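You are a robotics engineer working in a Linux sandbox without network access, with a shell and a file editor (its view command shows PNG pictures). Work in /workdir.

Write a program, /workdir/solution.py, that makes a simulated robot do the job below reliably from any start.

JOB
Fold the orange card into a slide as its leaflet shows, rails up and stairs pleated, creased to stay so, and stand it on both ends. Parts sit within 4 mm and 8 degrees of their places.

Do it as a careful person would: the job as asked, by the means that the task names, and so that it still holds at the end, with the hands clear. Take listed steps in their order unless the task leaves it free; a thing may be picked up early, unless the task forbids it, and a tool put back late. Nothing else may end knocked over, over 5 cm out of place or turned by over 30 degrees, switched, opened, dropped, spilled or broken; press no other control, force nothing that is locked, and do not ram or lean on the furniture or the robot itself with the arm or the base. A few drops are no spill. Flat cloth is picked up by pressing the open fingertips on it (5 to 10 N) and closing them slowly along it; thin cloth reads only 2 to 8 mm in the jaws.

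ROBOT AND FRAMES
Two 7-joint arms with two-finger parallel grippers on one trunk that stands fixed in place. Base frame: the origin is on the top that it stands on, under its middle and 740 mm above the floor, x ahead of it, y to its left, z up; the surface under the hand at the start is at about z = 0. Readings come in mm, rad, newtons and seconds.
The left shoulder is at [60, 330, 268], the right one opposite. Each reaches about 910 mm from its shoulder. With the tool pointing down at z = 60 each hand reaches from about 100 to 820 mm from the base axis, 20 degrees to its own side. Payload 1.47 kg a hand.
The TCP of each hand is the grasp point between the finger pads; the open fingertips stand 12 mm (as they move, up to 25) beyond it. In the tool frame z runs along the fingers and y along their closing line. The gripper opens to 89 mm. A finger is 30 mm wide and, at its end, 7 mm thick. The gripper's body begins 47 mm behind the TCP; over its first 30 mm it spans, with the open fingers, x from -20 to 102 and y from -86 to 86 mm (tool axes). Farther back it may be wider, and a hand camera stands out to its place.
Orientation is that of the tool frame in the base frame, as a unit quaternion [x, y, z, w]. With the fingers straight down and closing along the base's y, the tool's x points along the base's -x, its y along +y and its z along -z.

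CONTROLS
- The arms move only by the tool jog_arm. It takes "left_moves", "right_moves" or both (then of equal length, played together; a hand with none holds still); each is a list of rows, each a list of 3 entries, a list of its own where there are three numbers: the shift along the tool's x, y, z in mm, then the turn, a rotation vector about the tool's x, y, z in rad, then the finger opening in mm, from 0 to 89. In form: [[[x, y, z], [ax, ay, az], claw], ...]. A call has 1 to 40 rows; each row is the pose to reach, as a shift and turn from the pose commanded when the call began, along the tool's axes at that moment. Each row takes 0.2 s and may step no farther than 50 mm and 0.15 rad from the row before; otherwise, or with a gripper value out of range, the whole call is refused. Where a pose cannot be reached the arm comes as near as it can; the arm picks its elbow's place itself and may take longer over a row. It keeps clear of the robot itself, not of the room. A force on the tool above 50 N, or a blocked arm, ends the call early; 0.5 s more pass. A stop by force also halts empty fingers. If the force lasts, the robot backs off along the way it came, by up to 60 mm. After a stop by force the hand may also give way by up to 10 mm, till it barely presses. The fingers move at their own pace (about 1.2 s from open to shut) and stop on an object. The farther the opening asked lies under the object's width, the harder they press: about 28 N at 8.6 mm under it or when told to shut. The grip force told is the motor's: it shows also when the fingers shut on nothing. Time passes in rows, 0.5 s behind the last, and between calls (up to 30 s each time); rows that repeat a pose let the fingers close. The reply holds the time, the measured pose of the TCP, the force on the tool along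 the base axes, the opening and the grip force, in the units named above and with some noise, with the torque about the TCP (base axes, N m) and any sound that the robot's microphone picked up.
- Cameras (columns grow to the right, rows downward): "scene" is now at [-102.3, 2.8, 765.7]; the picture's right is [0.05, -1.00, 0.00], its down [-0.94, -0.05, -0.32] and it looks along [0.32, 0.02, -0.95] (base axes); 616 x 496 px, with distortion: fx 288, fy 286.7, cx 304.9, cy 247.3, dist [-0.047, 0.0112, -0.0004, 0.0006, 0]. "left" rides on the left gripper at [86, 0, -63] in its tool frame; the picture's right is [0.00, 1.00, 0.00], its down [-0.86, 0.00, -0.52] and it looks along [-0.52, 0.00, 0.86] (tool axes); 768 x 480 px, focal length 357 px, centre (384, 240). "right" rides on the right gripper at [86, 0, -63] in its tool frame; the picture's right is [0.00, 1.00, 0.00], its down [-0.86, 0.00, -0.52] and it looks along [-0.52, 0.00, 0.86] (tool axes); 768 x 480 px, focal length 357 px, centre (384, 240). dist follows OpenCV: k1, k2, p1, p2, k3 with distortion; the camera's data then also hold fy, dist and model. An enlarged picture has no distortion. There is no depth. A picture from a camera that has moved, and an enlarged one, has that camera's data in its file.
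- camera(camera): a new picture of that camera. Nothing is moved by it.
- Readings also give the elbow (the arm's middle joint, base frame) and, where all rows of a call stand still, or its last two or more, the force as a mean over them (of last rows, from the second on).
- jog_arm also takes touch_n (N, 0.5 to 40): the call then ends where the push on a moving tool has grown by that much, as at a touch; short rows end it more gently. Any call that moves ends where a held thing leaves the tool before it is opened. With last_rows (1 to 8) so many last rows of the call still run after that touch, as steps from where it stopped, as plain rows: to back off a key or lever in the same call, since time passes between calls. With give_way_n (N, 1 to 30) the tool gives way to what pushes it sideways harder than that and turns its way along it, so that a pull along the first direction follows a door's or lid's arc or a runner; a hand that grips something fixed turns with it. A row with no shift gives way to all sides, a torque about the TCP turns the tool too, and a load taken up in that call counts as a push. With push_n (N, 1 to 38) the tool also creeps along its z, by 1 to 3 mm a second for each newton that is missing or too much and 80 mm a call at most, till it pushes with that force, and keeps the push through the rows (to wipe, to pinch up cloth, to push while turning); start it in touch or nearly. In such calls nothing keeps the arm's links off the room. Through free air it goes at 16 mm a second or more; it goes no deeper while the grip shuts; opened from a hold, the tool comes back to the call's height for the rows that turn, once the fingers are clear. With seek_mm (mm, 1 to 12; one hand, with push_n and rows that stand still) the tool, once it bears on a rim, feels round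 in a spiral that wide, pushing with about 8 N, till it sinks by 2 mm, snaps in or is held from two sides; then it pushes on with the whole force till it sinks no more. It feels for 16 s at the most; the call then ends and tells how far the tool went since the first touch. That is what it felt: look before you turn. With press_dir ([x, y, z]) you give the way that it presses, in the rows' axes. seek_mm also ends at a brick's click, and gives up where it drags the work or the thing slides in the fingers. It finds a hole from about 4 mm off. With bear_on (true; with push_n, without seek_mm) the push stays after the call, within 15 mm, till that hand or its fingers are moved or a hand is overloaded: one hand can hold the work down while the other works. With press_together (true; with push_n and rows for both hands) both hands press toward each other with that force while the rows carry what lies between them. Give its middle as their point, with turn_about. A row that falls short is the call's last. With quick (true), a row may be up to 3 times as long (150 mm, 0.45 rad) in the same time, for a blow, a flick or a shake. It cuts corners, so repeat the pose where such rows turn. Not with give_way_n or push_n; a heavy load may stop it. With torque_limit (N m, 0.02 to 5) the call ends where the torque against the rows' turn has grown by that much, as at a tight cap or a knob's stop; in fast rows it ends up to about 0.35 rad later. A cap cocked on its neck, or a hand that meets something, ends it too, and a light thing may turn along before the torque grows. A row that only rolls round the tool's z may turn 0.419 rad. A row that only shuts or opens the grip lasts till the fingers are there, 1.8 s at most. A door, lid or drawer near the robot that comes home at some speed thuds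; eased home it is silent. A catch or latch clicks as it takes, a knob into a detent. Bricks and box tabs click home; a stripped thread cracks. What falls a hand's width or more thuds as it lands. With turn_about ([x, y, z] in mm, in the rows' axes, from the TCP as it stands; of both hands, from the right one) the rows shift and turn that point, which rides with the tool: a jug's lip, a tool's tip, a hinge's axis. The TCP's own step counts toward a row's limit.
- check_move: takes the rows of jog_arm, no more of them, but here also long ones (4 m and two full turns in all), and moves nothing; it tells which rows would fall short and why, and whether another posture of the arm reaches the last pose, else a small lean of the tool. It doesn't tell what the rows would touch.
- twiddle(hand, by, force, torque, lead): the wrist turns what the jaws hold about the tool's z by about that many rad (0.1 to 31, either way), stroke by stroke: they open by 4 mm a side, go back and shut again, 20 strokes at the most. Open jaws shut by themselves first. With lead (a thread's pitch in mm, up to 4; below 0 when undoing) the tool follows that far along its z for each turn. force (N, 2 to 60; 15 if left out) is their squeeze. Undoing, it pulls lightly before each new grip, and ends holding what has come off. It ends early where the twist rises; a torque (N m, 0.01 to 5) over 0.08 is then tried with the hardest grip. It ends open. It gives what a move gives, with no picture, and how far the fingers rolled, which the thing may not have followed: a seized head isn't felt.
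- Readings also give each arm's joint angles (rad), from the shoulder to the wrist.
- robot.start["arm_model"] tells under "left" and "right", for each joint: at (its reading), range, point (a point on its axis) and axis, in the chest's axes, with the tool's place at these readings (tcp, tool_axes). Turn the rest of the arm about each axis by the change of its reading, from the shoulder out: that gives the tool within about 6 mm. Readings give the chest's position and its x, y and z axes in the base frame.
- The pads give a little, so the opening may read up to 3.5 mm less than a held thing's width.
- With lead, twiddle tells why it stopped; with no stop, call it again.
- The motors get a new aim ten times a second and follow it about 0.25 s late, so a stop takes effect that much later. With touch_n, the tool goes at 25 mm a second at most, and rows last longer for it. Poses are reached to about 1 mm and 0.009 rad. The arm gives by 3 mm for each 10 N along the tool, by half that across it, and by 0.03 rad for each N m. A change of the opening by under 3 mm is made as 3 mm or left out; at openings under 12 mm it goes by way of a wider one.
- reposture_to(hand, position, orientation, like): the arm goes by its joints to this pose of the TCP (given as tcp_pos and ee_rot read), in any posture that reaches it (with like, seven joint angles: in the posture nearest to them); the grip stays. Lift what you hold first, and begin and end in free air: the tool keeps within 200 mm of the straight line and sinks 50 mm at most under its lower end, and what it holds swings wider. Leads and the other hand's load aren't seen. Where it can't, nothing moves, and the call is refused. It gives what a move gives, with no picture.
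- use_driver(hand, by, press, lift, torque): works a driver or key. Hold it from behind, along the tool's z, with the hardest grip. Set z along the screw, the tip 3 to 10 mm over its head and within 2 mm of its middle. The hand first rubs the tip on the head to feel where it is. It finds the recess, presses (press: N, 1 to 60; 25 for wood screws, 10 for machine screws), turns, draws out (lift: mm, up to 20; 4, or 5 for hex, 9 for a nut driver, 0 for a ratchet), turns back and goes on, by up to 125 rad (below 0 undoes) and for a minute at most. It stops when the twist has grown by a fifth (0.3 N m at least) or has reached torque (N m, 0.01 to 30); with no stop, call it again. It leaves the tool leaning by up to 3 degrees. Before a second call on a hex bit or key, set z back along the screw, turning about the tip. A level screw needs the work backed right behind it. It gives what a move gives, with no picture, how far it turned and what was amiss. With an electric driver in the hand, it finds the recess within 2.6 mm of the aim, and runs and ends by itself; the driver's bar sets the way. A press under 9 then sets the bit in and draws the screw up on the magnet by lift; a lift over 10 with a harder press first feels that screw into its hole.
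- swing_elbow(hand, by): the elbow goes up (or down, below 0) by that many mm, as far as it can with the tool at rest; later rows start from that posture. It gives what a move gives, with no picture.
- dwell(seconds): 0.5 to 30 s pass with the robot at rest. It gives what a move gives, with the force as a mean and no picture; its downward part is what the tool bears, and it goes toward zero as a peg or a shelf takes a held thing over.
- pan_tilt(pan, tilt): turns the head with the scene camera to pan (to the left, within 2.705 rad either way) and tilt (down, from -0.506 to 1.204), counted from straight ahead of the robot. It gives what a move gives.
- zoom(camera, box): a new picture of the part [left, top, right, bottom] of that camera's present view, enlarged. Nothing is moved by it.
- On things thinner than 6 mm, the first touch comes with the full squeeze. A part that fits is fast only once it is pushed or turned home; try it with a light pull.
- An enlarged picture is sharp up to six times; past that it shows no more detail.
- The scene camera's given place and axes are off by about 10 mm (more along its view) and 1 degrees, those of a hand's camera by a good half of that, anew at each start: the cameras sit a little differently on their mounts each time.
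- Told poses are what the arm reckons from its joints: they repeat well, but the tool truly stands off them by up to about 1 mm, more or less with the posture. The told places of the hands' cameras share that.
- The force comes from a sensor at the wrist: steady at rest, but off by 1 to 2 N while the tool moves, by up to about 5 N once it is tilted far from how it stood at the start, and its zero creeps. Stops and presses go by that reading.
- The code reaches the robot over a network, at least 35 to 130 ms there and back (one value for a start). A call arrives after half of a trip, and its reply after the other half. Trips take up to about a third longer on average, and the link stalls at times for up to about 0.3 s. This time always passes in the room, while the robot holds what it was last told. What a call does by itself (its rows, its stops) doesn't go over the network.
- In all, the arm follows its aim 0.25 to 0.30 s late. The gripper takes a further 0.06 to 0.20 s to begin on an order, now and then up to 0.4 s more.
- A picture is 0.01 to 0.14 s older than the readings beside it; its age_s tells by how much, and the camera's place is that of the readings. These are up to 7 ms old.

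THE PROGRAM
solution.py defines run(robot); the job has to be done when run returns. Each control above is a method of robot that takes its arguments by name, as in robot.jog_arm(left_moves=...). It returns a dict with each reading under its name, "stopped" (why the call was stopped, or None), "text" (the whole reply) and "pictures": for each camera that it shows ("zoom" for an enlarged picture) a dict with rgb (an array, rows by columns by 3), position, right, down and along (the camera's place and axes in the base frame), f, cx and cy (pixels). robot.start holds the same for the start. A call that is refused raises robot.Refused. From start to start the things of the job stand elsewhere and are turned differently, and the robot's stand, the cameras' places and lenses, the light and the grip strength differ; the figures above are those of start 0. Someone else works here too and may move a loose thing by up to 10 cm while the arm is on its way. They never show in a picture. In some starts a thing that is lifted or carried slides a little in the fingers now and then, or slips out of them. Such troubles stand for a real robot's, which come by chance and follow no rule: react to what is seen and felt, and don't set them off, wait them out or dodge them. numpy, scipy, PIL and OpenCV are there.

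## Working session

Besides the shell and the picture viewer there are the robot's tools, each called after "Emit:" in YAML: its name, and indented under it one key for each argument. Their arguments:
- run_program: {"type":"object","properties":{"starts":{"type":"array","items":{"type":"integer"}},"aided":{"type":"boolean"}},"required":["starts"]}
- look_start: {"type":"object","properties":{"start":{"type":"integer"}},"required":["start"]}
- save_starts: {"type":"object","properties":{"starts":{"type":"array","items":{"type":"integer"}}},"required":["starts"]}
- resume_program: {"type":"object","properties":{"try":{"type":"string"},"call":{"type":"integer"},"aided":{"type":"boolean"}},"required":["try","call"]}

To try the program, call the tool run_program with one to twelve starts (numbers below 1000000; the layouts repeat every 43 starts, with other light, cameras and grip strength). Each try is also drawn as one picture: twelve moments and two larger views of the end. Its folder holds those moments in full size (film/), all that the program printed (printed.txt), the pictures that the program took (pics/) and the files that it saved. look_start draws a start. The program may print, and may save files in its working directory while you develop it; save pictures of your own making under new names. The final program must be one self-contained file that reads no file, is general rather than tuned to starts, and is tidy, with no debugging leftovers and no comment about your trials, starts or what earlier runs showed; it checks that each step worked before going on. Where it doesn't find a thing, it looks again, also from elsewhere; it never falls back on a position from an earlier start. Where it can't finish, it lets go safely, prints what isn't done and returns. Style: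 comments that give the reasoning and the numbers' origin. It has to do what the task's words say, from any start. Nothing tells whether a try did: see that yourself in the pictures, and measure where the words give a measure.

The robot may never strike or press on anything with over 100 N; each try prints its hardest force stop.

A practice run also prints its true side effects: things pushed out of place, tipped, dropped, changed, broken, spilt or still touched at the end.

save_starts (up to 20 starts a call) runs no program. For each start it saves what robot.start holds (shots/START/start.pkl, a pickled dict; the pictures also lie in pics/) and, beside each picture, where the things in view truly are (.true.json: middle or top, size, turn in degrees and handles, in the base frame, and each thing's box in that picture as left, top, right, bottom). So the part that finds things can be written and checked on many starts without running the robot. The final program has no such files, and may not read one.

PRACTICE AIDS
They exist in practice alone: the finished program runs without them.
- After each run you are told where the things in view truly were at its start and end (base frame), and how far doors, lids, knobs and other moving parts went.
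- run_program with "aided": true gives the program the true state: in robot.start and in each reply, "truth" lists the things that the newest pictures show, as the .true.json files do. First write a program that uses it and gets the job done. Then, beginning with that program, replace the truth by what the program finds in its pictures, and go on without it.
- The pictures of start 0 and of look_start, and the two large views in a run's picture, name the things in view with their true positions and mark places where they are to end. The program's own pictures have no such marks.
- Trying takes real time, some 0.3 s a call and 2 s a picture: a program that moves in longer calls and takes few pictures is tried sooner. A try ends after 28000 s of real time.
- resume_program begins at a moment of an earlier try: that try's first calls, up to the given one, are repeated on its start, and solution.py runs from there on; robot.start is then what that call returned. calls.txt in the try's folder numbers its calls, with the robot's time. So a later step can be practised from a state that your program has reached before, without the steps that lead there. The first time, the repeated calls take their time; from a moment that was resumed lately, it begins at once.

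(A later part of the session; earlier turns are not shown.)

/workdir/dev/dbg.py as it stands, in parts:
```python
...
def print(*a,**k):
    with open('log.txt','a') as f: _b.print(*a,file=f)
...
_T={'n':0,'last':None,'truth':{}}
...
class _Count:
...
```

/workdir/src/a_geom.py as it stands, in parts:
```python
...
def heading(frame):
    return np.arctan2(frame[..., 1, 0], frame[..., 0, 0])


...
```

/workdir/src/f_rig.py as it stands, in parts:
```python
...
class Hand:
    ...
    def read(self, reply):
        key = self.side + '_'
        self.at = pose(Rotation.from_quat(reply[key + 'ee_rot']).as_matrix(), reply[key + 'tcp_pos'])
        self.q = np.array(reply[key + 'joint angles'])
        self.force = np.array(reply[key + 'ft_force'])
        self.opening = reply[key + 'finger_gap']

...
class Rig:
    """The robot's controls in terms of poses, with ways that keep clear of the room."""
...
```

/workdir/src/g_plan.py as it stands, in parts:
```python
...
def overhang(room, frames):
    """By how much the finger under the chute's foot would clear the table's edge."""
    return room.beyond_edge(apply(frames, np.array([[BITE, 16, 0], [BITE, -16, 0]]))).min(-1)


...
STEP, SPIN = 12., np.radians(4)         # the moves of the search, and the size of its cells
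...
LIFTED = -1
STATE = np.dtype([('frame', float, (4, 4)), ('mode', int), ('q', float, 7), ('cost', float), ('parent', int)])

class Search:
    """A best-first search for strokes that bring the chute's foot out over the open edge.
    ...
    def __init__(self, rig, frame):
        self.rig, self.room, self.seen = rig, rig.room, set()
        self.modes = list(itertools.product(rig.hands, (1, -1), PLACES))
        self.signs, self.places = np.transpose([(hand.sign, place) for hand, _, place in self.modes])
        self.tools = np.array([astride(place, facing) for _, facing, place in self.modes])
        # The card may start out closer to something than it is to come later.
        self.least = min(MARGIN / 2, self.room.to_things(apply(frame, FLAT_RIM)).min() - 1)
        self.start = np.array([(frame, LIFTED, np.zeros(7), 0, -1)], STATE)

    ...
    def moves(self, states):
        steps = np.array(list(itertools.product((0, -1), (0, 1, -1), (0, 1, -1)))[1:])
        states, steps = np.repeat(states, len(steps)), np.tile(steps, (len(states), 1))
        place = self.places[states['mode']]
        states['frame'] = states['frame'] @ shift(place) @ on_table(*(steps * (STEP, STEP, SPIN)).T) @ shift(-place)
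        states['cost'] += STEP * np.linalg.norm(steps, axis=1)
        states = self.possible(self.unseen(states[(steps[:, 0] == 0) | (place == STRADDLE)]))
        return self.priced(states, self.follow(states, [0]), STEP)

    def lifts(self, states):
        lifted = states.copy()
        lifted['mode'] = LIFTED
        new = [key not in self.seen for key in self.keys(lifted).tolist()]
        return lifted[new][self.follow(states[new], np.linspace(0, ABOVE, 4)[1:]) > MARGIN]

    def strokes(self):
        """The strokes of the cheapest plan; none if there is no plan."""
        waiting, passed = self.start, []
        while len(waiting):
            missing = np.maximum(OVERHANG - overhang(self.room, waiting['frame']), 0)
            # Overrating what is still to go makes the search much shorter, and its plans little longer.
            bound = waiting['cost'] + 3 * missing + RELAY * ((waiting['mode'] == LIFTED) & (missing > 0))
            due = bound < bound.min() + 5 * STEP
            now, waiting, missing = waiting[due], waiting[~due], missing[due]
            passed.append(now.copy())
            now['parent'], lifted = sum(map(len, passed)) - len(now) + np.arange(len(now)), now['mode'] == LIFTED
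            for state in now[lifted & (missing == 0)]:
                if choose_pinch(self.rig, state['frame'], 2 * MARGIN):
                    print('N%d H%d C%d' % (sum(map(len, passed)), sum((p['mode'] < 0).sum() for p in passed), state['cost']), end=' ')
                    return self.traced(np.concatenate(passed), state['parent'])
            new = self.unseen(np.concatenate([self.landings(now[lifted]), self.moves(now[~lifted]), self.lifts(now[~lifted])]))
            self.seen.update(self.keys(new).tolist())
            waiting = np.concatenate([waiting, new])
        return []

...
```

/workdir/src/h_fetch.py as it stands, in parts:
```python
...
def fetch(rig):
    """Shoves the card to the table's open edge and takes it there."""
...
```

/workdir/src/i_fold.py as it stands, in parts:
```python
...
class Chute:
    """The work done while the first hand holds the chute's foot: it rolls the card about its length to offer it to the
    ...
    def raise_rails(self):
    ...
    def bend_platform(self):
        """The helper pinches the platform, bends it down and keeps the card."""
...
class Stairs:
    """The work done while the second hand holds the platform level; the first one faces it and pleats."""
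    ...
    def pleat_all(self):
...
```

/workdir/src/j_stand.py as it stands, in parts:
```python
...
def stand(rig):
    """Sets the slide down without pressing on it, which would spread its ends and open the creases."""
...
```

```bash
cd /workdir && cat src/i_fold.py src/j_stand.py; cat dev/dbg.py dev/r1.py dev/r3.py dev/mk2.sh dev/log.sh
```

```text
# ---------------------------------------------------------------------------------------------- folding
# A crease bent to q degrees and held there springs back to 0.6 (q - 10) + 6; it settles with a time constant of 4 s.
# Towards the printed face it goes as far as the fingers allow; the other way the card stops it at 140, which leaves 84.

HOLD = 12.
DEEP = 14.              # how deep the strip is pinched from its side
PLATFORM_GRIP = 176.5   # 1.5 mm clear of the platform's crease, which leaves 12.5 mm for folding the top riser
RAIL_GRIP = 40.         # close to the holding fingers, so that the card cannot twist between them
STOP = 5.               # the holding fingers sit so far off the middle; their edge then stops a rail at 148 degrees
# For each fold of the stairs: how far past the crease the fingers begin, and the stairs' folds that the hand goes
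# through; the last of them is held. Finished creases are soft, so for the last two the pleats above are first
# gathered, which makes them firm. None leaves a fold as it is.
PLEATS = {1: (16, [(-141,)]),
          2: (19, [(None, 158)]),
          3: (16, [(None, None, -143)]),
          4: (19, [(-120, 120, -125, 0), (-140, 130, -100, 0), (-140, 130, -100, 155)]),
          5: (15, [(-130, 130, -130, 130, 0), (-140, 125, -140, 125, 0), (-140, 125, -140, 125, -147)])}
EASED = np.array([-47., -88., 96., -88., 96., -88., 66., 66.])      # a little short of where the folds spring back to
# Where the card is folded, for the left hand as first hand: x, y, heading, z, and the roll towards the other hand.
# A search on the arms' model found these to leave both arms the most room; the later ones serve where a wall is near.
CHUTE_STAGES = [(330, -110, -.8, 530, .9), (370, 240, -.45, 530, .9), (230, 40, -.45, 600, .9), (230, 140, -.45, 530, .9)]
STAIRS_STAGES = [(240, 120, 0, 540, 0), (180, -100, 0, 540, 0), (240, 120, .45, 480, 0)]
# A fold is taken as made between these angles.
LEAST = np.array([34., 78., 86., 78., 86., 78., 85., 85.])


def side_pinch(x, side, depth=DEEP, height=0., gap=THICK):
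    """The tool in the flat card's frame, coming from one side, its tips so deep inside the strip's edge."""
    return fingers_at(np.array([x, side * (HALF - depth), height]), -side * Y, X, gap)


def with_folds(folds, changes):
    return np.array([changes.get(i) if changes.get(i) is not None else fold for i, fold in enumerate(folds)])


def swing(base, anchor, panel, grip, stages):
    """The poses of a hand that grips a panel while the folds go through the stages, 5 degrees a step."""
    poses = []
    for a, b in zip(stages, stages[1:]):
        count = int(np.ceil(max(abs(b - a).max(), abs((b - a).sum()), 1) / 5))
        poses += [base @ panel_frames(folds, anchor)[panel] @ grip for folds in np.linspace(a, b, count + 1)[1:]]
    return poses


def inspect(rig, views, mm=3., bend=4.):
    """Fits the held card to the views. Between the pads it can only have slid and turned in its own plane."""
    card = rig.card.fitted(views, [mm, mm, .5, .01, .01, mm / 100], bend, reach=4 * mm)
    if not rig.holds(card.holder) or card.match < FOUND:
        raise Trouble('the card is not as it should be in the hand')
    rig.card = card
    return card


def is_made(card, fold):
    return card.folds[fold] * np.sign(LEAFLET[fold]) >= LEAST[fold]


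def best_stage(rig, first, stages, ways):
    """Of the stages, mirrored as need be, the one at which both hands can best go their ways."""
    def worth(stage):
        return min(max([w for w, _ in rig.postures(hand, way, JAWS, seeds=80)], default=-np.inf) for hand, way in ways(stage))

    stages = [on_table(x, first.sign * y, first.sign * yaw, z) @ turn(X, -first.sign * roll) for x, y, yaw, z, roll in stages]
    return max(stages, key=lambda stage: worth(stage) - 5 * (stage is not stages[0]))


class Chute:
    """The work done while the first hand holds the chute's foot: it rolls the card about its length to offer it to the
    second hand, which comes from the side."""

    def __init__(self, rig):
        self.rig, self.holder = rig, rig.card.holder
        self.helper, self.side = rig.other(self.holder), -self.holder.sign
        self.facing, self.angle = np.sign(rig.card.frame[0, 1]), np.pi / 2
        self.stage = best_stage(rig, self.holder, CHUTE_STAGES, self.ways)
        for (hand, way), gap in zip(self.ways(self.stage), (0, JAWS)):
            rig.reach(hand, way, gap)
        # Views from three rolls of either hand tell the card's seat apart from the camera's error.
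        views = [self.view(look, tilt) for look, tilt in ((-np.pi / 2, .6), (-np.pi / 2, 0), (0, -.6), (np.pi / 2, 0))]
        inspect(rig, views, 5., .5).learn()

    def ways(self, stage):
        """All that the two hands are going to do there, in outline."""
        self.stage, grip, holding = stage, foot_pinch(self.facing), []
        for rail, angles in ((-self.side, (.5, .75, 1)), (self.side, (.75, .5, .25, 0))):
            holding += [self.rolled(np.pi * a) @ grip for a in angles]
            bent = with_folds(FLAT, {RAIL_FOLD[rail]: 120})
            holding += swing(self.rolled(np.pi * angles[-1]), RAIL_FOLD[rail] + 1, CHUTE, grip, [FLAT, bent, FLAT])[3::4]
        helping = [self.look_from(np.pi * a) for a in (-.5, 0, .5, 0)] + [stage @ side_pinch(RAIL_GRIP, self.side)]
        helping += swing(stage, CHUTE, PLATFORM, side_pinch(PLATFORM_GRIP, self.side), [FLAT, 2 * LEAFLET])[::4]
        return (self.holder, holding + [holding[-1] @ shift(z=-70)]), (self.helper, helping)

    def rolled(self, angle):
        """The card with its printed face up at 0, towards the helper at a quarter turn and down at half a turn."""
        return self.stage @ turn(X, -self.side * angle)

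    def roll_to(self, angle):
        seat = inv(self.rig.card.frame)
        self.rig.go(self.holder, *[self.rolled(a) @ seat for a in np.linspace(self.angle, angle, 4)[1:]])
        self.angle = angle

    def look_from(self, angle):
        return self.rolled(np.pi / 2) @ shift(120) @ turn(Z, angle) @ fingers_at(X * 15 + Z * 115, -Z, X)

    def view(self, angle=np.pi / 2, tilt=0.):
        self.rig.go(self.helper, self.look_from(angle))
        self.roll_to(np.pi / 2 + tilt)
        return self.rig.view(self.helper.side)

    def offer(self, rail):
        """Rolls the card till that rail is the helper's, and gives the card's frame."""
        self.roll_to(0 if rail == self.side else np.pi)
        return self.rig.card.panels()[CHUTE]

    def start_rail(self, rail):
        """The helper pinches the rail and the holder rolls the chute about the crease, as far as the finger between
        them allows. That breaks the crease, which is too stiff for a mere push."""
        rig, holder, helper, fold = self.rig, self.holder, self.helper, RAIL_FOLD[rail]
        frame = self.offer(rail)
        away, pinch = (frame @ side_pinch(RAIL_GRIP, rail, depth) for depth in (-70, -7))
        rig.go(helper, away, gap=JAWS)
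        rig.go(helper, pinch, mm=12)
        if not rig.pinch(helper):
            rig.go(helper, away, gap=JAWS)
            raise Trouble('the fingers missed the rail')
        grip = shift(y=-rail * STOP) @ foot_pinch(self.facing)
        rig.grip(holder, 8)
        rig.go(holder, frame @ grip, mm=3)
        rig.card = Card(inv(grip), rig.card.folds, CHUTE, holder)
        if not rig.pinch(holder):
            raise Trouble('the fingers missed the chute')
        flat, bent, eased = (with_folds(rig.card.folds, {fold: angle}) for angle in (0, 118, EASED[fold]))
        rig.follow(holder, swing(frame, fold + 1, CHUTE, grip, [flat, bent]))
        rig.wait(HOLD / 2)
        rig.follow(holder, swing(frame, fold + 1, CHUTE, grip, [bent, eased]))
        rig.card.folds = eased
        rig.grip(helper, 12)
        rig.go(helper, away, mm=12)
        rig.follow(holder, swing(frame, fold + 1, CHUTE, grip, [eased, flat]))

    def crease_rail(self, rail):
        """The helper's upper finger pushes the rail over while the lower one passes under the chute; then they
        squeeze the rail down on the holder's finger."""
        rig, helper, gap = self.rig, self.helper, 15.5
        frame = self.offer(rail)
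        # The upper pad runs 9 mm over the chute, so that the rail's edge cannot slip under it and jam.
        away, near, over, level = (frame @ side_pinch(RAIL_GRIP, rail, depth, height - gap / 2, gap)
                                   for depth, height in ((-70, 9), (-12, 9), (13, 9), (13, 11)))
        rig.go(helper, away, gap=gap)
        rig.go(helper, near, mm=12)
        rig.follow(helper, route([near, over], mm=2))
        rig.play(helper, [level] * 3, 5)
        rig.wait(HOLD)
        rig.grip(helper, 44)
        rig.go(helper, away, mm=12)
        rig.card.folds[RAIL_FOLD[rail]] = 89.

    def raise_rails(self):
        for rail in (-self.side, self.side):
            fold = RAIL_FOLD[rail]
            self.start_rail(rail)
            for _ in range(3):
                self.crease_rail(rail)
                # A rail's slant shows best against the background, from half sideways.
                views = [self.view(tilt=.8 * rail * self.side * way) for way in (-1, 1)]
                if is_made(inspect(self.rig, views, bend=self.loose_folds()), fold):
                    break
            else:
                raise Trouble('a rail does not stay up')

    def loose_folds(self):
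        return np.where(abs(self.rig.card.folds) > 20, 8., .5)

    def bend_platform(self):
        """The helper pinches the platform, bends it down and keeps the card."""
        rig, holder, helper = self.rig, self.holder, self.helper
        frame, grip = self.offer(self.side), side_pinch(PLATFORM_GRIP, self.side)
        away = frame @ side_pinch(PLATFORM_GRIP, self.side, -70)
        rig.go(helper, away, gap=JAWS)
        rig.go(helper, frame @ grip, mm=12)
        if not rig.pinch(helper):
            rig.go(helper, away, gap=JAWS)
            raise Trouble('the fingers missed the platform')
        flat, bent, eased = (with_folds(rig.card.folds, {0: angle}) for angle in (0, -77, EASED[0]))
        rig.follow(helper, swing(frame, CHUTE, PLATFORM, grip, [flat, bent]))
        rig.wait(HOLD)
        rig.follow(helper, swing(frame, CHUTE, PLATFORM, grip, [bent, eased]))
        rig.card = Card(inv(grip), with_folds(flat, {0: LEAFLET[0]}), PLATFORM, helper)
        rig.grip(holder, 12)
        rig.go(holder, holder.aim @ shift(z=-70), mm=10)


class Stairs:
    """The work done while the second hand holds the platform level; the first one faces it and pleats."""

    def __init__(self, rig):
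        self.rig, self.holder = rig, rig.card.holder
        self.folder, self.side = rig.other(self.holder), -self.holder.sign
        rig.park(self.folder)
        ways = self.ways(best_stage(rig, self.folder, STAIRS_STAGES, self.ways))
        for (hand, way), gap in zip(ways, (0, 14)):
            rig.reach(hand, way, gap)
        self.look(5.)

    def ways(self, stage):
        """The folder needs a posture that serves for all five folds, which roll it by 250 degrees."""
        pleating = []
        for fold in PLEATS:
            before, _, folding, _, after = self.moves(stage, fold, with_folds(EASED, dict.fromkeys(range(fold, 6), 0)))
            pleating += [before, *folding[::6], folding[-1], after]
        return (self.holder, [stage @ inv(self.rig.card.frame)]), (self.folder, pleating)

    def look(self, mm=2.):
        card = self.rig.card
        return inspect(self.rig, [self.rig.view(self.holder.side)], mm, np.where(abs(card.folds) > 20, 6., 1.) * (np.arange(8) < 6))

    def moves(self, base, fold, folds):
        """The folder's poses for one fold: before the card, pinching it, folding, easing, and before it again."""
        past, stages = PLEATS[fold]
        grip = side_pinch(CUTS[fold + 1] + past + 15, self.side)
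        stages = [with_folds(folds, dict(enumerate(stage, 1))) for stage in stages]
        eased = np.where((np.arange(8) <= fold) & (stages[-1] != folds), EASED, folds)
        start, back = base @ panel_frames(folds, PLATFORM)[fold + 1] @ grip, shift(z=-45)
        easing = swing(base, PLATFORM, fold + 1, grip, [stages[-1], eased])
        return [start @ back, start, swing(base, PLATFORM, fold + 1, grip, [folds] + stages), easing, easing[-1] @ back]

    def pleat(self, fold):
        rig, folder, card = self.rig, self.folder, self.rig.card
        before, pinch, folding, easing, after = self.moves(card.panels()[PLATFORM], fold, card.folds)
        rig.go(folder, before, gap=14)
        rig.go(folder, pinch, mm=12)
        if not rig.pinch(folder):
            rig.go(folder, before, gap=14)
            return
        rig.follow(folder, folding)
        rig.wait(HOLD)
        rig.follow(folder, easing)
        rig.grip(folder, 14)
        rig.go(folder, after, mm=10)
        card.folds[fold] = 91. if LEAFLET[fold] > 0 else -84.

    def pleat_all(self):
        for fold in PLEATS:
            for _ in range(3):
                self.pleat(fold)
                if is_made(self.look(), fold):
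                    break
            else:
                raise Trouble(f'the {FOLD_NAMES[fold]} does not stay folded')
        self.rig.park(self.folder)


# --------------------------------------------------------------------------------------- standing it up

FEET = [0, 6], np.outer([0, CUTS[-1]], X)[:, None]      # the two ends: their panels and their places on the flat card


def feet_of(panels):
    return apply(panels[FEET[0]], FEET[1])[:, 0]


def standing(folds):
    """The platform's frame when the slide stands along x with the middle between its ends at the origin."""
    feet = feet_of(panel_frames(folds, PLATFORM))
    span = feet[1] - feet[0]
    return turn(Y, np.arctan2(span[2], span[0])) @ shift(*-feet.mean(0))


def setting_way(tool):
    back = tool @ shift(z=-80)
    return [shift(z=150) @ tool, tool, back, shift(z=150) @ back]


def choose_spot(rig):
    """The holder's pose for standing the slide well inside the table and away from everything."""
    card, room = rig.card, rig.room
    frames = on_table(*rig.random.uniform([-500, -700, -np.pi], [700, 700, np.pi], (6000, 3)).T) @ standing(card.folds)
    tools = frames @ inv(card.frame)
    outline = apply(frames, card_balls(card.folds, PLATFORM)[:, :3])
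    wrist = (tools @ shift(z=-270))[:, :3, 3]
    far = np.linalg.norm(wrist - card.holder.arm.points[1], axis=-1)
    space = np.min([room.to_things(outline).min(-1), -room.beyond_edge(outline).max(-1) - 40,
                    room.to_things(wrist) - 60, room.to_things((tools @ shift(z=-350))[:, :3, 3]) - 50,
                    hand_room(room, tools, JAWS) + 30, far - 330, 620 - far], 0)
    best = (-np.inf, None)
    for i in np.argsort(-np.minimum(space, 60) - rig.random.uniform(0, 15, len(space)))[:40]:
        if space[i] > 2 * MARGIN and best[0] < 35:
            options = [(worth, tools[i]) for worth, _ in rig.postures(card.holder, setting_way(tools[i]), JAWS)]
            best = max([best] + options, key=lambda option: option[0])
    if best[1] is None:
        raise Trouble('there is no free spot for the slide')
    return best[1]


def stand(rig):
    """Sets the slide down without pressing on it, which would spread its ends and open the creases."""
    hand = rig.card.holder
    above, tool, back, away = setting_way(choose_spot(rig))
    rig.reach(hand, [above, tool, back, away], 0)
    rig.go(hand, shift(z=15) @ tool, mm=15)
    rig.go(hand, shift(z=2) @ tool, mm=2)
    rig.grip(hand, 24)
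    rig.card = Card(tool @ rig.card.frame, rig.card.folds, PLATFORM)
    rig.go(hand, back, mm=6)
    rig.grip(hand, 89)
    card = rig.card.fitted([rig.view(hand.side)], [3, 3, 3, .03, .03, .03], np.where(np.arange(8) < 6, 4., 0), reach=15)
    rig.go(hand, away)
    rig.card = card
    rig.park(hand)
    panels = card.panels()
    if card.match < FOUND or abs(feet_of(panels)[:, 2]).max() > 6 or abs(panels[PLATFORM][2, 1]) > .1:
        raise Trouble('the slide does not stand on both ends')



# ---- development wrappers
import builtins as _b
def print(*a,**k):
    with open('log.txt','a') as f: _b.print(*a,file=f)
import time as _time, pickle as _pickle
np.set_printoptions(precision=1, suppress=True, linewidth=200)
_NAMES=['platform','top riser','upper tread','middle riser','lower tread','bottom riser','far rail','near rail']
_T={'n':0,'last':None,'truth':{}}
_note=Rig.note
def _note2(self,reply):
    _T['last']=reply
    t=reply.get('truth')
    for th in ((t['things'] if isinstance(t,dict) else t) or []): _T['truth'][th['name'].replace('orange card slide ','')]=th
    r=_note(self,reply)
    if r and 'as much as was asked' not in r: print('   stopped:',r[:160])
    tx=reply.get('text') or ''
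    if 'short' in tx or 'reach' in tx: print('   text:',tx.split('time_s')[0][:300].replace('\n',' '))
    return r
Rig.note=_note2
_view=Rig.view
def _view2(self,name):
    cam=self.robot.camera
    def spy(**k):
        r=cam(**k); t=r.get('truth')
        for th in ((t['things'] if isinstance(t,dict) else t) or []): _T['truth'][th['name'].replace('orange card slide ','')]=th
        return r
    class R:
        def __getattr__(s,a): return spy if a=='camera' else getattr(real,a)
    real=self.robot; self.robot=R()
    try: return _view(self,name)
    finally: self.robot=real
Rig.view=_view2
def _overlay(view,card):
    im=view.rgb.astype(np.uint8).copy()
    P=inv(view.frame)@view.hands.get(card.holder,np.eye(4))@card.frame@panel_frames(card.folds,card.anchor)
    panel,place,normal=outline_points(view,P)
    if len(panel):
        for p in view.pixels(apply(P[panel],place[:,None])[:,0]): cv2.circle(im,tuple(np.int32(np.round(p)).tolist()),1,(0,255,0),-1)
    return im
_fitted=Card.fitted
def _fitted2(self,views,*a,**k):
    c=_fitted(self,views,*a,**k); _T['n']+=1; t=_T['truth']; err=''
    P=views[-1].hands.get(c.holder,np.eye(4))@c.frame@panel_frames(c.folds,c.anchor)
    if 'orange card slide' in t: err='chute err %s'%(apply(P[0],np.array([[80.,0,0]]))[0]-t['orange card slide']['centre'])
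    if 'bottom riser' in t: err+=' end err %s'%(apply(P[6],np.array([[330.,0,0]]))[0]-t['bottom riser']['centre'])
    step=inv(self.frame)@c.frame
    print(' fit%d t%.0f n%d match %.2f moved %s %s %s'%(_T['n'],_T['last']['time_s'],len(views),c.match,step[:3,3],np.degrees(rotvec(step)),err))
    if abs(c.folds).max()>10: print('     folds',c.folds,'true',[t.get(n,{}).get('now') for n in _NAMES] if t else '')
    keep=[(cam,cam.offset) for cam,_,_ in getattr(c,'mounts',[])]
    for cam,off,_ in getattr(c,'mounts',[]): cam.offset=off
    cv2.imwrite('fit%02d.jpg'%_T['n'],_overlay(views[-1],c)[...,::-1])
    for cam,off in keep: cam.offset=off
    return c
Card.fitted=_fitted2
class _Count:
    def __init__(s,robot,n=0): s.real=robot; _T['calls']=n
    def __getattr__(s,a):
        f=getattr(s.real,a)
        if a in ('start','Refused'): return f
        def g(*x,**k):
            try: r=f(*x,**k)
            except s.real.Refused as e: print("   refused",a,str(e)[:150]); raise
            _T["calls"]+=1; return r
        return g
class _P(_pickle.Pickler):
    def persistent_id(s,o):
        if isinstance(o,type) and globals().get(o.__name__) is o and o.__module__==Rig.__module__: return ('c',o.__name__)
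        if isinstance(o,_Count): return ('r',)
        if isinstance(o,np.ndarray) and o.nbytes>1e6:
            import os; f=os.path.abspath('big%x_%d.npy'%(id(o),o.size))
            if not os.path.exists(f): np.save(f,o.astype(np.float16) if o.dtype==np.float32 else o)
            return ('b',f)
def _restore(robot,path):
    n=int(path.split('ck')[-1][:-4]); r=_Count(robot,n)
    class U(_pickle.Unpickler):
        def persistent_load(s,p):
            if p[0]=='b': x=np.load(p[1]); return x.astype(np.float32) if x.dtype==np.float16 else x
            return globals()[p[1]] if p[0]=='c' else r
    _T['last']=robot.start
    return U(open('/workdir/runs/'+path,'rb')).load()
def _log(f,name):
    def g(*a,**k):
        if _T.get('ck') and 'plan' not in name: _P(open('ck%d.pkl'%_T['calls'],'wb')).dump(a)
        t=_time.process_time(); print('>',name,[getattr(x,'side',x) for x in a[1:] if not isinstance(x,(np.ndarray,list,Stroke))],'t%.0f'%_T['last']['time_s'],'call',_T.get('calls')); r=f(*a,**k)
        if isinstance(r,Stroke): print('   stroke',r.hand.side,r.facing,round(r.place),r.tools()[0][:2,3],r.tools()[-1][:2,3],'cpu %.0f'%(_time.process_time()-t))
        return r
    return g
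for _n in ['study','shove','take','relocate','plan_shove','plan_nudge','plan_stroke','stand','survey']:
    if _n in globals(): globals()[_n]=_log(globals()[_n],_n)
for _c,_ms in ((Chute,['__init__','start_rail','crease_rail','bend_platform']),(Stairs,['__init__','pleat'])):
    for _m in _ms: setattr(_c,_m,_log(getattr(_c,_m),_m))

def _guard(f):
    def g(robot):
        import traceback
        try: f(robot)
        except Exception as e:
            print(''.join(l for l in traceback.format_exc().splitlines(True) if '~~' not in l and '^^' not in l and 'r=f(*a' not in l and ', in g' not in l)[-900:]); _b.print('FAILED',repr(e)[:200])
    return g
def _trace(rig,cam,every=4,pics=False):
    """splits follow() into pieces and prints the true folds"""
    def follow(hand,poses):
        for i in range(0,len(poses),every):
            p=poses[i:i+every]; rig.play(hand,p+p[-1:]); r=rig.robot.camera(camera=cam); t={th['name'].replace('orange card slide ','') :th for th in (r['truth']['things'] if isinstance(r['truth'],dict) else r['truth'])}
            print('   ',i+len(p),[t.get(n,{}).get('now') for n in _NAMES],'gaps',[h.opening for h in rig.hands],'F',hand.force,'M',_T['last'][hand.side+'_ft_torque'],'off %.1f %.3f'%apart(hand.at,hand.aim))
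    rig.follow=follow

def _peek(rig,cam):
    """prints the true folds at each hold"""
    old=rig.wait
    def wait(s):
        old(s)
        if s>2:
            r=rig.robot.camera(camera=cam() if callable(cam) else cam); t={th['name'].replace('orange card slide ','') :th for th in (r['truth']['things'] if isinstance(r['truth'],dict) else r['truth'])}
            print('    held',[t.get(n,{}).get('now') for n in _NAMES],'gaps',[h.opening for h in rig.hands],'F',[h.force for h in rig.hands])
    return wait
@_guard
def run(robot):
    _T['ck']=1; rig=Rig(_Count(robot))
    fetch(rig)
    chute=Chute(rig); print([h.q for h in rig.hands],chute.stage[:3,3])
    chute.raise_rails(); chute.bend_platform()
    st=Stairs(rig); print([h.q for h in rig.hands]); st.pleat_all()
@_guard
def run(robot):
    rig=Rig(_Count(robot)); pics=[]
    cam=rig.robot.real.camera; oldview=Rig.view
    def view(self,name):
        v=oldview(self,name); return v
    _init=View.__init__
    def init(self,picture,*a): _init(self,picture,*a); self.pic=picture
    View.__init__=init; keep={}
    _room=Room.__init__
    def room(self,views,covered=False): _room(self,views,covered); keep['v']=list(views)
    Room.__init__=room
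    survey(rig)
    name={c:k for k,c in rig.cameras.items()}
    start={k:v for k,v in robot.start.items() if k!='pictures'}
    _pickle.dump(dict(start=start,last={k:v for k,v in _T['last'].items() if k!='pictures'},wood=rig.cameras['scene'].wood,card=rig.card.frame,truth=_T['truth'],cams={k:(c.offset,c.cover) for k,c in rig.cameras.items()},
        views=[(name[v.camera],{**v.pic,'rgb':cv2.imencode('.png',v.pic['rgb'])[1]},v.balls) for v in keep['v']]),open('survey2.pkl','wb'))
#!/bin/bash
cd /workdir; cat src/[a-z]_*.py "$@" > solution.py; python3 -m py_compile solution.py && echo built $(wc -l < solution.py)
#!/bin/bash
# dev/log.sh [lines] [run]
d=${2:-$(ls -d /workdir/runs/* | tail -1)}; echo $d; cut -c1-170 $d/log.txt | tail -${1:-40}
```

```bash
cd /workdir && python3 - <<'E'
import re
s=open('src/g_plan.py').read()
s=s.replace("""                    print('N%d H%d C%d' % (sum(map(len, passed)), sum((p['mode'] < 0).sum() for p in passed), state['cost']), end=' ')\n""","")
# reversals cost
s=s.replace("""STATE = np.dtype([('frame', float, (4, 4)), ('mode', int), ('q', float, 7), ('cost', float), ('parent', int)])""",
"""REVERSAL = 150.                         # and so does turning the card back, which the fingers' play makes inexact
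STATE = np.dtype([('frame', float, (4, 4)), ('mode', int), ('q', float, 7), ('spin', int), ('cost', float), ('parent', int)])""")
s=s.replace("self.start = np.array([(frame, LIFTED, np.zeros(7), 0, -1)], STATE)","self.start = np.array([(frame, LIFTED, np.zeros(7), 0, 0, -1)], STATE)")
s=s.replace("""        states['cost'] += STEP * np.linalg.norm(steps, axis=1)
""","""        states['cost'] += STEP * np.linalg.norm(steps, axis=1) + REVERSAL * (steps[:, 2] * states['spin'] < 0)
        states['spin'] = np.where(steps[:, 2], steps[:, 2], states['spin'])
""")
s=s.replace("""        lifted['mode'] = LIFTED
""","""        lifted['mode'], lifted['spin'] = LIFTED, 0
""")
open('src/g_plan.py','w').write(s)
s=open('dev/dbg.py').read()
s=s.replace("'plan_shove','plan_nudge','plan_stroke',","")
s+='''
_strokes=Search.strokes
def _strokes2(self):
    t=_time.process_time(); r=_strokes(self)
    print('  plan cpu %.0f'%(_time.process_time()-t))
    for k in r:
        a,b=k.frames[0],k.frames[-1]
        print('   stroke',k.hand.side,k.facing,round(k.place),'n',len(k.frames),'from',a[:2,3],'%.0f'%np.degrees(heading(a)),'to',b[:2,3],'%.0f'%np.degrees(heading(b)),'over %.0f'%overhang(self.room,b))
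    return r
Search.strokes=_strokes2
'''
open('dev/dbg.py','w').write(s)
E
cat > dev/r1.py <<'E'
@_guard
def run(robot):
    _T['ck']=1; rig=Rig(_Count(robot))
    fetch(rig)
    chute=Chute(rig); print([h.q for h in rig.hands],chute.stage[:3,3])
    chute.raise_rails(); chute.bend_platform()
    st=Stairs(rig); print([h.q for h in rig.hands]); st.pleat_all()
    stand(rig); print('DONE',_T['last']['time_s'])
E
cat dev/t_plan.py dev/data.py; dev/mk2.sh dev/dbg.py dev/r1.py; df -h /workdir | tail -1; du -sh runs
```

```text
exec(open('/workdir/dev/data.py').read())
ims=[]; L=[int(a) for a in sys.argv[2:]] or LAY
for n in L:
    rig,c=ready(n); t=time.time(); F=c.frame; cards=[(F,(255,120,0))]; pts=[]; txt=''
    t1=time.time()
    S=Search(rig,F).strokes(); t2=time.time()
    for s in S:
        F=s.frames[-1]; cards.append((F,(255,255,0) if s is S[-1] else (0,255,0))); W=np.array(s.way()); pts+=[(p,(255,0,0) if s.hand.sign>0 else (0,0,255)) for p in W[:,:3,3]]
        txt+=' %s%+d u%.0f n%d h%.0f c%.0f p%.0f;'%(s.hand.side[0],s.facing,s.place,len(s.frames),hand_room(rig.room,W,SNUG).min(),rig.room.to_things(apply(s.frames,FLAT_RIM)).min(),max([-99]+[w for w,_ in rig.postures(s.hand,s.way(),SNUG,100,s.posture)]))
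    if S: p=choose_pinch(rig,F); txt+=' pinch %s'%(p and (round(p[0]),p[1].side,p[2]),)
    print(n,txt[:150],'t %.0f %.0f'%(t1-t,t2-t1),flush=True)
    ims.append(mapimg(rig.room,cards,pts,box=(-250,650,-520,520)))
sheet(ims,6,sys.argv[1],L)
import sys,glob,pickle,time,json,os
sys.path.insert(0,'/workdir')
import numpy as np
from PIL import Image
_src=''.join(open(f).read() for f in sorted(glob.glob('/workdir/src/[a-z]_*.py')))
open('/tmp/sol_%d.py'%os.getpid(),'w').write(_src)
exec(compile(_src,'/tmp/sol_%d.py'%os.getpid(),'exec'))
np.set_printoptions(precision=2,suppress=True,linewidth=170)
LAY=[n for n in range(32) if n!=5]
class Dummy:
    class Refused(Exception): pass
    def __init__(s,start): s.start=start
def survey_data(n):
    return pickle.load(open(glob.glob('/workdir/runs/03[2-5]_start%d/survey.pkl'%n)[0],'rb'))
def truth_card(truths,z=.9):
    """flat card's frame from truth lists"""
    mids={'orange card slide':(80,0),'platform':(182,0),'top riser':(218,0),'upper tread':(246,0),'middle riser':(274,0),'lower tread':(302,0),'bottom riser':(330,0)}
    U=[];P=[];yaw=None
    for t in truths:
        for th in (t['things'] if isinstance(t,dict) else t or []):
            k=th['name'].replace('orange card slide ','')
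            if k in mids:
                U.append(mids[k][0]); P.append(th['centre'][:2])
                if 'yaw' in th and k=='orange card slide': yaw=np.radians(th['yaw'])
    if not U: return None
    U=np.array(U,float);P=np.array(P)
    if np.ptp(U)>150: d=np.polyfit(U,P,1)[0]; yaw=np.arctan2(d[1],d[0])
    if yaw is None: return None
    o=(P-np.outer(U,[np.cos(yaw),np.sin(yaw)])).mean(0)
    return on_table(*o,yaw,z)
def mkview(rig,entry,name='scene'):
    pic,truth,read=entry
    for h in rig.hands: h.read(read); h.aim=h.at
    return View(pic,rig.cameras[name],np.vstack([STAND_BALLS]+[h.balls() for h in rig.hands]),{h:h.at for h in rig.hands})
def load(n):
    d=survey_data(n); d['start']['pictures']={'scene':d['pre0'][0]}; rig=Rig(Dummy(d['start']))
    pre=[mkview(rig,d['pre%g'%p]) for p in (1.4,-1.4,0)]
    park=[mkview(rig,d['park%g'%p]) for p in (1.4,-1.4,0)]
    return rig,pre,park,truth_card([d[k][1] for k in d if k!='start'])
def mapimg(room,cards=(),pts=(),box=(-450,750,-700,700),scale=1):
    im=np.zeros(GRID.shape[:2]+(3,),np.uint8); im[room.bare]=(200,170,120); im[~room.bare]=(60,60,60); im[room.beyond_edge(GRID)>0]=(120,140,170)
    im[room.to_things(GRID+[0,0,30])<.5]=(20,20,20); im[(room.to_things(GRID+[0,0,90])<.5)&(room.to_things(GRID+[0,0,30])>=.5)]=(110,110,110)
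    for f,c in cards: im[flat_outline(f)]=c
    for p,c in pts:
        i,j=np.int32(cell_of(np.array(p))); im[i-1:i+2,j-1:j+2]=c
    a=np.int32(cell_of(np.array([box[0],box[2]])));b=np.int32(cell_of(np.array([box[1],box[3]])))
    return np.ascontiguousarray(im[a[0]:b[0],a[1]:b[1]][::-1,::-1])
def sheet(ims,cols,out,labels=None):
    h,w=ims[0].shape[:2]; rows=-(-len(ims)//cols); W=np.zeros((h*rows,w*cols,3),np.uint8)
    for k,im in enumerate(ims):
        im=np.ascontiguousarray(im)
        if labels: cv2.putText(im,str(labels[k]),(4,16),0,.55,(255,255,0),2)
        W[h*(k//cols):h*(k//cols)+im.shape[0],w*(k%cols):w*(k%cols)+im.shape[1]]=im
    Image.fromarray(W).save(out)

def overlay(view,card,box=None,k=1):
    im=cv2.resize(view.rgb.astype(np.uint8),None,fx=k,fy=k,interpolation=cv2.INTER_CUBIC)
    P=inv(view.frame)@view.hands.get(card.holder,np.eye(4))@card.frame@panel_frames(card.folds,card.anchor)
    panel,place,normal=outline_points(view,P)
    if len(panel):
        for p in view.pixels(apply(P[panel],place[:,None])[:,0]): cv2.circle(im,tuple(np.int32(np.round(k*(p+.5)-.5)).tolist()),1,(0,255,0),-1)
    return im if box is None else im[int(box[1]*k):int(box[3]*k),int(box[0]*k):int(box[2]*k)]

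def ready(n):
    rig,pre,park,C=load(n)
    c=Card(find_flat_card(park[-1])[0]).fitted(park,[12,12,.3,.002,.002,.05],reach=20).learn()
    rig.room=Room(pre+park,flat_outline(c.frame)); vpark(rig); return rig,c

def vpark(rig):
    def travel(hand,goals): hand.q=goals[0]; hand.at=hand.aim=hand.arm.tool(hand.q)
    rig.travel=travel
    for h in rig.hands: rig.park(h)
    del rig.travel
_ready1=ready
def load2(n):
    d=pickle.load(open(sorted(glob.glob('/workdir/runs/*_start%d/survey2.pkl'%n))[-1],'rb'))
    for k,p,b in d['views']: p['rgb']=cv2.imdecode(p['rgb'],1)
    d['start']['pictures']={'scene':d['views'][2][1]}; rig=Rig(Dummy(d['start'])); rig.note(d['last']); rig.cameras['scene'].wood=d['wood']
    for k,(o,c) in d['cams'].items(): rig.cameras[k].offset,rig.cameras[k].cover=o,c
    views=[View(p,rig.cameras[k],b,{}) for k,p,b in d['views']]; bare=Room(views[:6],flat_outline(d['card'])).bare
    for k in SIDES: rig.cameras[k].wood=commonest([v.from_above()[bare] for v in views if v.camera is rig.cameras[k]],.1,1.1)
    return rig,views,d
def ready(n):
    if not glob.glob('/workdir/runs/*_start%d/survey2.pkl'%n): return _ready1(n)
    rig,views,d=load2(n); c=Card(d['card']); rig.room=Room(views,flat_outline(c.frame)); rig.truth=d['truth']; vpark(rig); return rig,c
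built 1589
/dev/vda        252G  2.7G   79G   4% /
1.2G	runs
```

Emit:
run_program:
  starts: [0,1,2,3]
  aided: true

```text
start 0: the program ran to its end; ended at 663 s after 323 calls; force stops 0; side effects: none; picture: runs/050_start0/film.png
truly, at the start (base frame, mm): orange card slide middle [161.0, -23.0, 1.0], turned -69.0 degrees; slide leaflet middle [401.0, 15.0, 133.0], turned -84.0 degrees; orange card slide bottom riser middle [252.0, -255.0, 1.0], turned to -0.0 degrees (shut -94.0, open 0.0); orange card slide lower tread middle [242.0, -229.0, 1.0], turned to -0.0 degrees (shut 94.0, open 0.0); orange card slide middle riser middle [232.0, -203.0, 1.0], turned to -0.0 degrees (shut -94.0, open 0.0); orange card slide upper tread middle [221.0, -177.0, 1.0], turned to -0.0 degrees (shut 94.0, open 0.0); orange card slide top riser middle [211.0, -151.0, 1.0], turned to -0.0 degrees (shut -94.0, open 0.0); orange card slide platform middle [198.0, -118.0, 1.0], turned to -0.0 degrees (shut -42.0, open 0.0); water chute middle [438.0, -667.0, 48.0], turned -90.0 degrees; tower staircase middle [275.0, -600.0, 35.0], turned -90.0 degrees; wooden parts holder middle [410.0, -675.0, 44.0], turned -90.0 degrees
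truly, at the end (base frame, mm): orange card slide middle [61.0, -671.0, 26.0], turned -69.0 degrees; water chute middle [438.0, -667.0, 48.0], turned -90.0 degrees; beaded lane line middle [375.0, -675.0, 23.0], turned -90.0 degrees; wooden parts holder middle [410.0, -675.0, 44.0], turned -90.0 degrees
truly, parts that move: orange card slide bottom riser turns from -94 (shut) to 0 (open) degrees: -0 at the start, -140 to 0.4 on the way, -83.5 at the end; orange card slide lower tread turns from 94 (shut) to 0 (open) degrees: -0 at the start, -0.1 to 153.3 on the way, 90.7 at the end; orange card slide middle riser turns from -94 (shut) to 0 (open) degrees: -0 at the start, -140 to 1.9 on the way, -82.7 at the end; orange card slide upper tread turns from 94 (shut) to 0 (open) degrees: -0 at the start, -1.2 to 152.2 on the way, 85.8 at the end; orange card slide top riser turns from -94 (shut) to 0 (open) degrees: -0 at the start, -140 to -0 on the way, -82 at the end; orange card slide platform turns from -42 (shut) to 0 (open) degrees: -0 at the start, -77.2 to 0.2 on the way, -39 at the end; orange card slide far rail turns from 92 (shut) to 0 (open) degrees: 0 at the start, -0.1 to 148.9 on the way, 87.5 at the end; orange card slide near rail turns from 92 (shut) to 0 (open) degrees: 0 at the start, -0.6 to 149.4 on the way, 89 at the end
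FAILED Trouble('the slide does not stand on both ends')

start 1: the program ran to its end; ended at 758 s after 369 calls; force stops 0; side effects: none; picture: runs/050_start1/film.png
truly, at the start (base frame, mm): orange card slide middle [136.0, 42.0, 1.0], turned -124.0 degrees; slide leaflet middle [429.0, -17.0, 133.0], turned -107.0 degrees; orange card slide far rail middle [163.0, 23.0, 1.0], turned to 0.0 degrees (shut 92.0, open 0.0)
truly, at the end (base frame, mm): orange card slide middle [54.0, -662.0, 25.0], turned -85.0 degrees; water chute middle [438.0, -667.0, 48.0], turned -90.0 degrees; beaded lane line middle [375.0, -675.0, 23.0], turned -90.0 degrees; wooden parts holder middle [410.0, -675.0, 44.0], turned -90.0 degrees
truly, parts that move: orange card slide far rail turns from 92 (shut) to 0 (open) degrees: 0 at the start, 0 to 151.1 on the way, 90.1 at the end; orange card slide near rail turns from 92 (shut) to 0 (open) degrees: 0 at the start, -0.1 to 151.2 on the way, 90.1 at the end; orange card slide platform turns from -42 (shut) to 0 (open) degrees: -0 at the start, -76.7 to 0.8 on the way, -39.3 at the end; orange card slide top riser turns from -94 (shut) to 0 (open) degrees: -0 at the start, -140 to -0 on the way, -81.8 at the end; orange card slide upper tread turns from 94 (shut) to 0 (open) degrees: -0 at the start, -1.3 to 156.9 on the way, 89.5 at the end; orange card slide middle riser turns from -94 (shut) to 0 (open) degrees: -0 at the start, -140 to 1.6 on the way, -82.1 at the end; orange card slide lower tread turns from 94 (shut) to 0 (open) degrees: -0 at the start, -0.1 to 155.4 on the way, 91.8 at the end; orange card slide bottom riser turns from -94 (shut) to 0 (open) degrees: -0 at the start, -140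 to 2 on the way, -83.2 at the end
FAILED Trouble('the slide does not stand on both ends')

start 2: the program ran to its end; ended at 653 s after 315 calls; force stops 0; side effects: card slide on the floor; picture: runs/050_start2/film.png
truly, at the start (base frame, mm): orange card slide middle [139.0, -27.0, 1.0], turned -73.0 degrees; slide leaflet middle [375.0, 1.0, 133.0], turned -107.0 degrees; orange card slide bottom riser middle [212.0, -266.0, 1.0], turned to -0.0 degrees (shut -94.0, open 0.0); orange card slide lower tread middle [204.0, -240.0, 1.0], turned to -0.0 degrees (shut 94.0, open 0.0); orange card slide middle riser middle [196.0, -213.0, 1.0], turned to -0.0 degrees (shut -94.0, open 0.0); orange card slide far rail middle [170.0, -19.0, 1.0], turned to 0.0 degrees (shut 92.0, open 0.0); orange card slide upper tread middle [188.0, -186.0, 1.0], turned to -0.0 degrees (shut 94.0, open 0.0); orange card slide top riser middle [179.0, -159.0, 1.0], turned to -0.0 degrees (shut -94.0, open 0.0); orange card slide platform middle [169.0, -125.0, 1.0], turned to -0.0 degrees (shut -42.0, open 0.0); orange card slide near rail middle [108.0, -38.0, 1.0], turned to 0.0 degrees (shut 92.0, open 0.0)
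truly, at the end (base frame, mm): orange card slide middle [-155.0, -960.0, -715.0], turned 80.0 degrees; water chute middle [438.0, -667.0, 48.0], turned -90.0 degrees; beaded lane line middle [375.0, -675.0, 23.0], turned -90.0 degrees; wooden parts holder middle [410.0, -675.0, 44.0], turned -90.0 degrees
truly, parts that move: orange card slide bottom riser turns from -94 (shut) to 0 (open) degrees: -0 at the start, -140 to 1.5 on the way, -82.9 at the end; orange card slide lower tread turns from 94 (shut) to 0 (open) degrees: -0 at the start, -0.2 to 155.8 on the way, 91.6 at the end; orange card slide middle riser turns from -94 (shut) to 0 (open) degrees: -0 at the start, -140 to 2 on the way, -81.3 at the end; orange card slide far rail turns from 92 (shut) to 0 (open) degrees: 0 at the start, 0 to 148.8 on the way, 88.8 at the end; orange card slide upper tread turns from 94 (shut) to 0 (open) degrees: -0 at the start, -0.8 to 156.3 on the way, 88.9 at the end; orange card slide top riser turns from -94 (shut) to 0 (open) degrees: -0 at the start, -140 to -0 on the way, -80.6 at the end; orange card slide platform turns from -42 (shut) to 0 (open) degrees: -0 at the start, -76.7 to 0.1 on the way, -34.4 at the end; orange card slide near rail turns from 92 (shut) to 0 (open) degrees: 0 at the start, -0.6 to 151.3 on the way, 90.2 at the end
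FAILED Trouble('the slide does not stand on both ends')

start 3: the program ran to its end; ended at 662 s after 325 calls; force stops 0; side effects: none; picture: runs/050_start3/film.png
truly, at the start (base frame, mm): orange card slide middle [144.0, -26.0, 1.0], turned -92.0 degrees; slide leaflet middle [467.0, -60.0, 133.0], turned -82.0 degrees; orange card slide far rail middle [177.0, -28.0, 1.0], turned to 0.0 degrees (shut 92.0, open 0.0); orange card slide lower tread middle [136.0, -248.0, 1.0], turned to -0.0 degrees (shut 94.0, open 0.0); orange card slide bottom riser middle [135.0, -276.0, 1.0], turned to -0.0 degrees (shut -94.0, open 0.0); orange card slide middle riser middle [137.0, -220.0, 1.0], turned to -0.0 degrees (shut -94.0, open 0.0); orange card slide upper tread middle [138.0, -192.0, 1.0], turned to -0.0 degrees (shut 94.0, open 0.0); orange card slide near rail middle [112.0, -26.0, 1.0], turned to 0.0 degrees (shut 92.0, open 0.0); orange card slide top riser middle [139.0, -164.0, 1.0], turned to -0.0 degrees (shut -94.0, open 0.0); orange card slide platform middle [141.0, -128.0, 1.0], turned to -0.0 degrees (shut -42.0, open 0.0)
truly, at the end (base frame, mm): orange card slide middle [16.0, -674.0, 25.0], turned -96.0 degrees; water chute middle [438.0, -667.0, 48.0], turned -90.0 degrees; beaded lane line middle [375.0, -675.0, 23.0], turned -90.0 degrees; wooden parts holder middle [410.0, -675.0, 44.0], turned -90.0 degrees
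truly, parts that move: orange card slide far rail turns from 92 (shut) to 0 (open) degrees: 0 at the start, 0 to 149.3 on the way, 89.2 at the end; orange card slide lower tread turns from 94 (shut) to 0 (open) degrees: -0 at the start, -0.1 to 156.5 on the way, 92.2 at the end; orange card slide bottom riser turns from -94 (shut) to 0 (open) degrees: -0 at the start, -140 to 0.8 on the way, -83.2 at the end; orange card slide middle riser turns from -94 (shut) to 0 (open) degrees: -0 at the start, -140 to 1.6 on the way, -82 at the end; orange card slide upper tread turns from 94 (shut) to 0 (open) degrees: -0 at the start, -0.9 to 155.8 on the way, 88.8 at the end; orange card slide near rail turns from 92 (shut) to 0 (open) degrees: 0 at the start, -0.5 to 153.5 on the way, 91.5 at the end; orange card slide top riser turns from -94 (shut) to 0 (open) degrees: -0 at the start, -140 to -0 on the way, -81.1 at the end; orange card slide platform turns from -42 (shut) to 0 (open) degrees: -0 at the start, -76.9 to 0.9 on the way, -37.8 at the end
FAILED Trouble('the slide does not stand on both ends')
```

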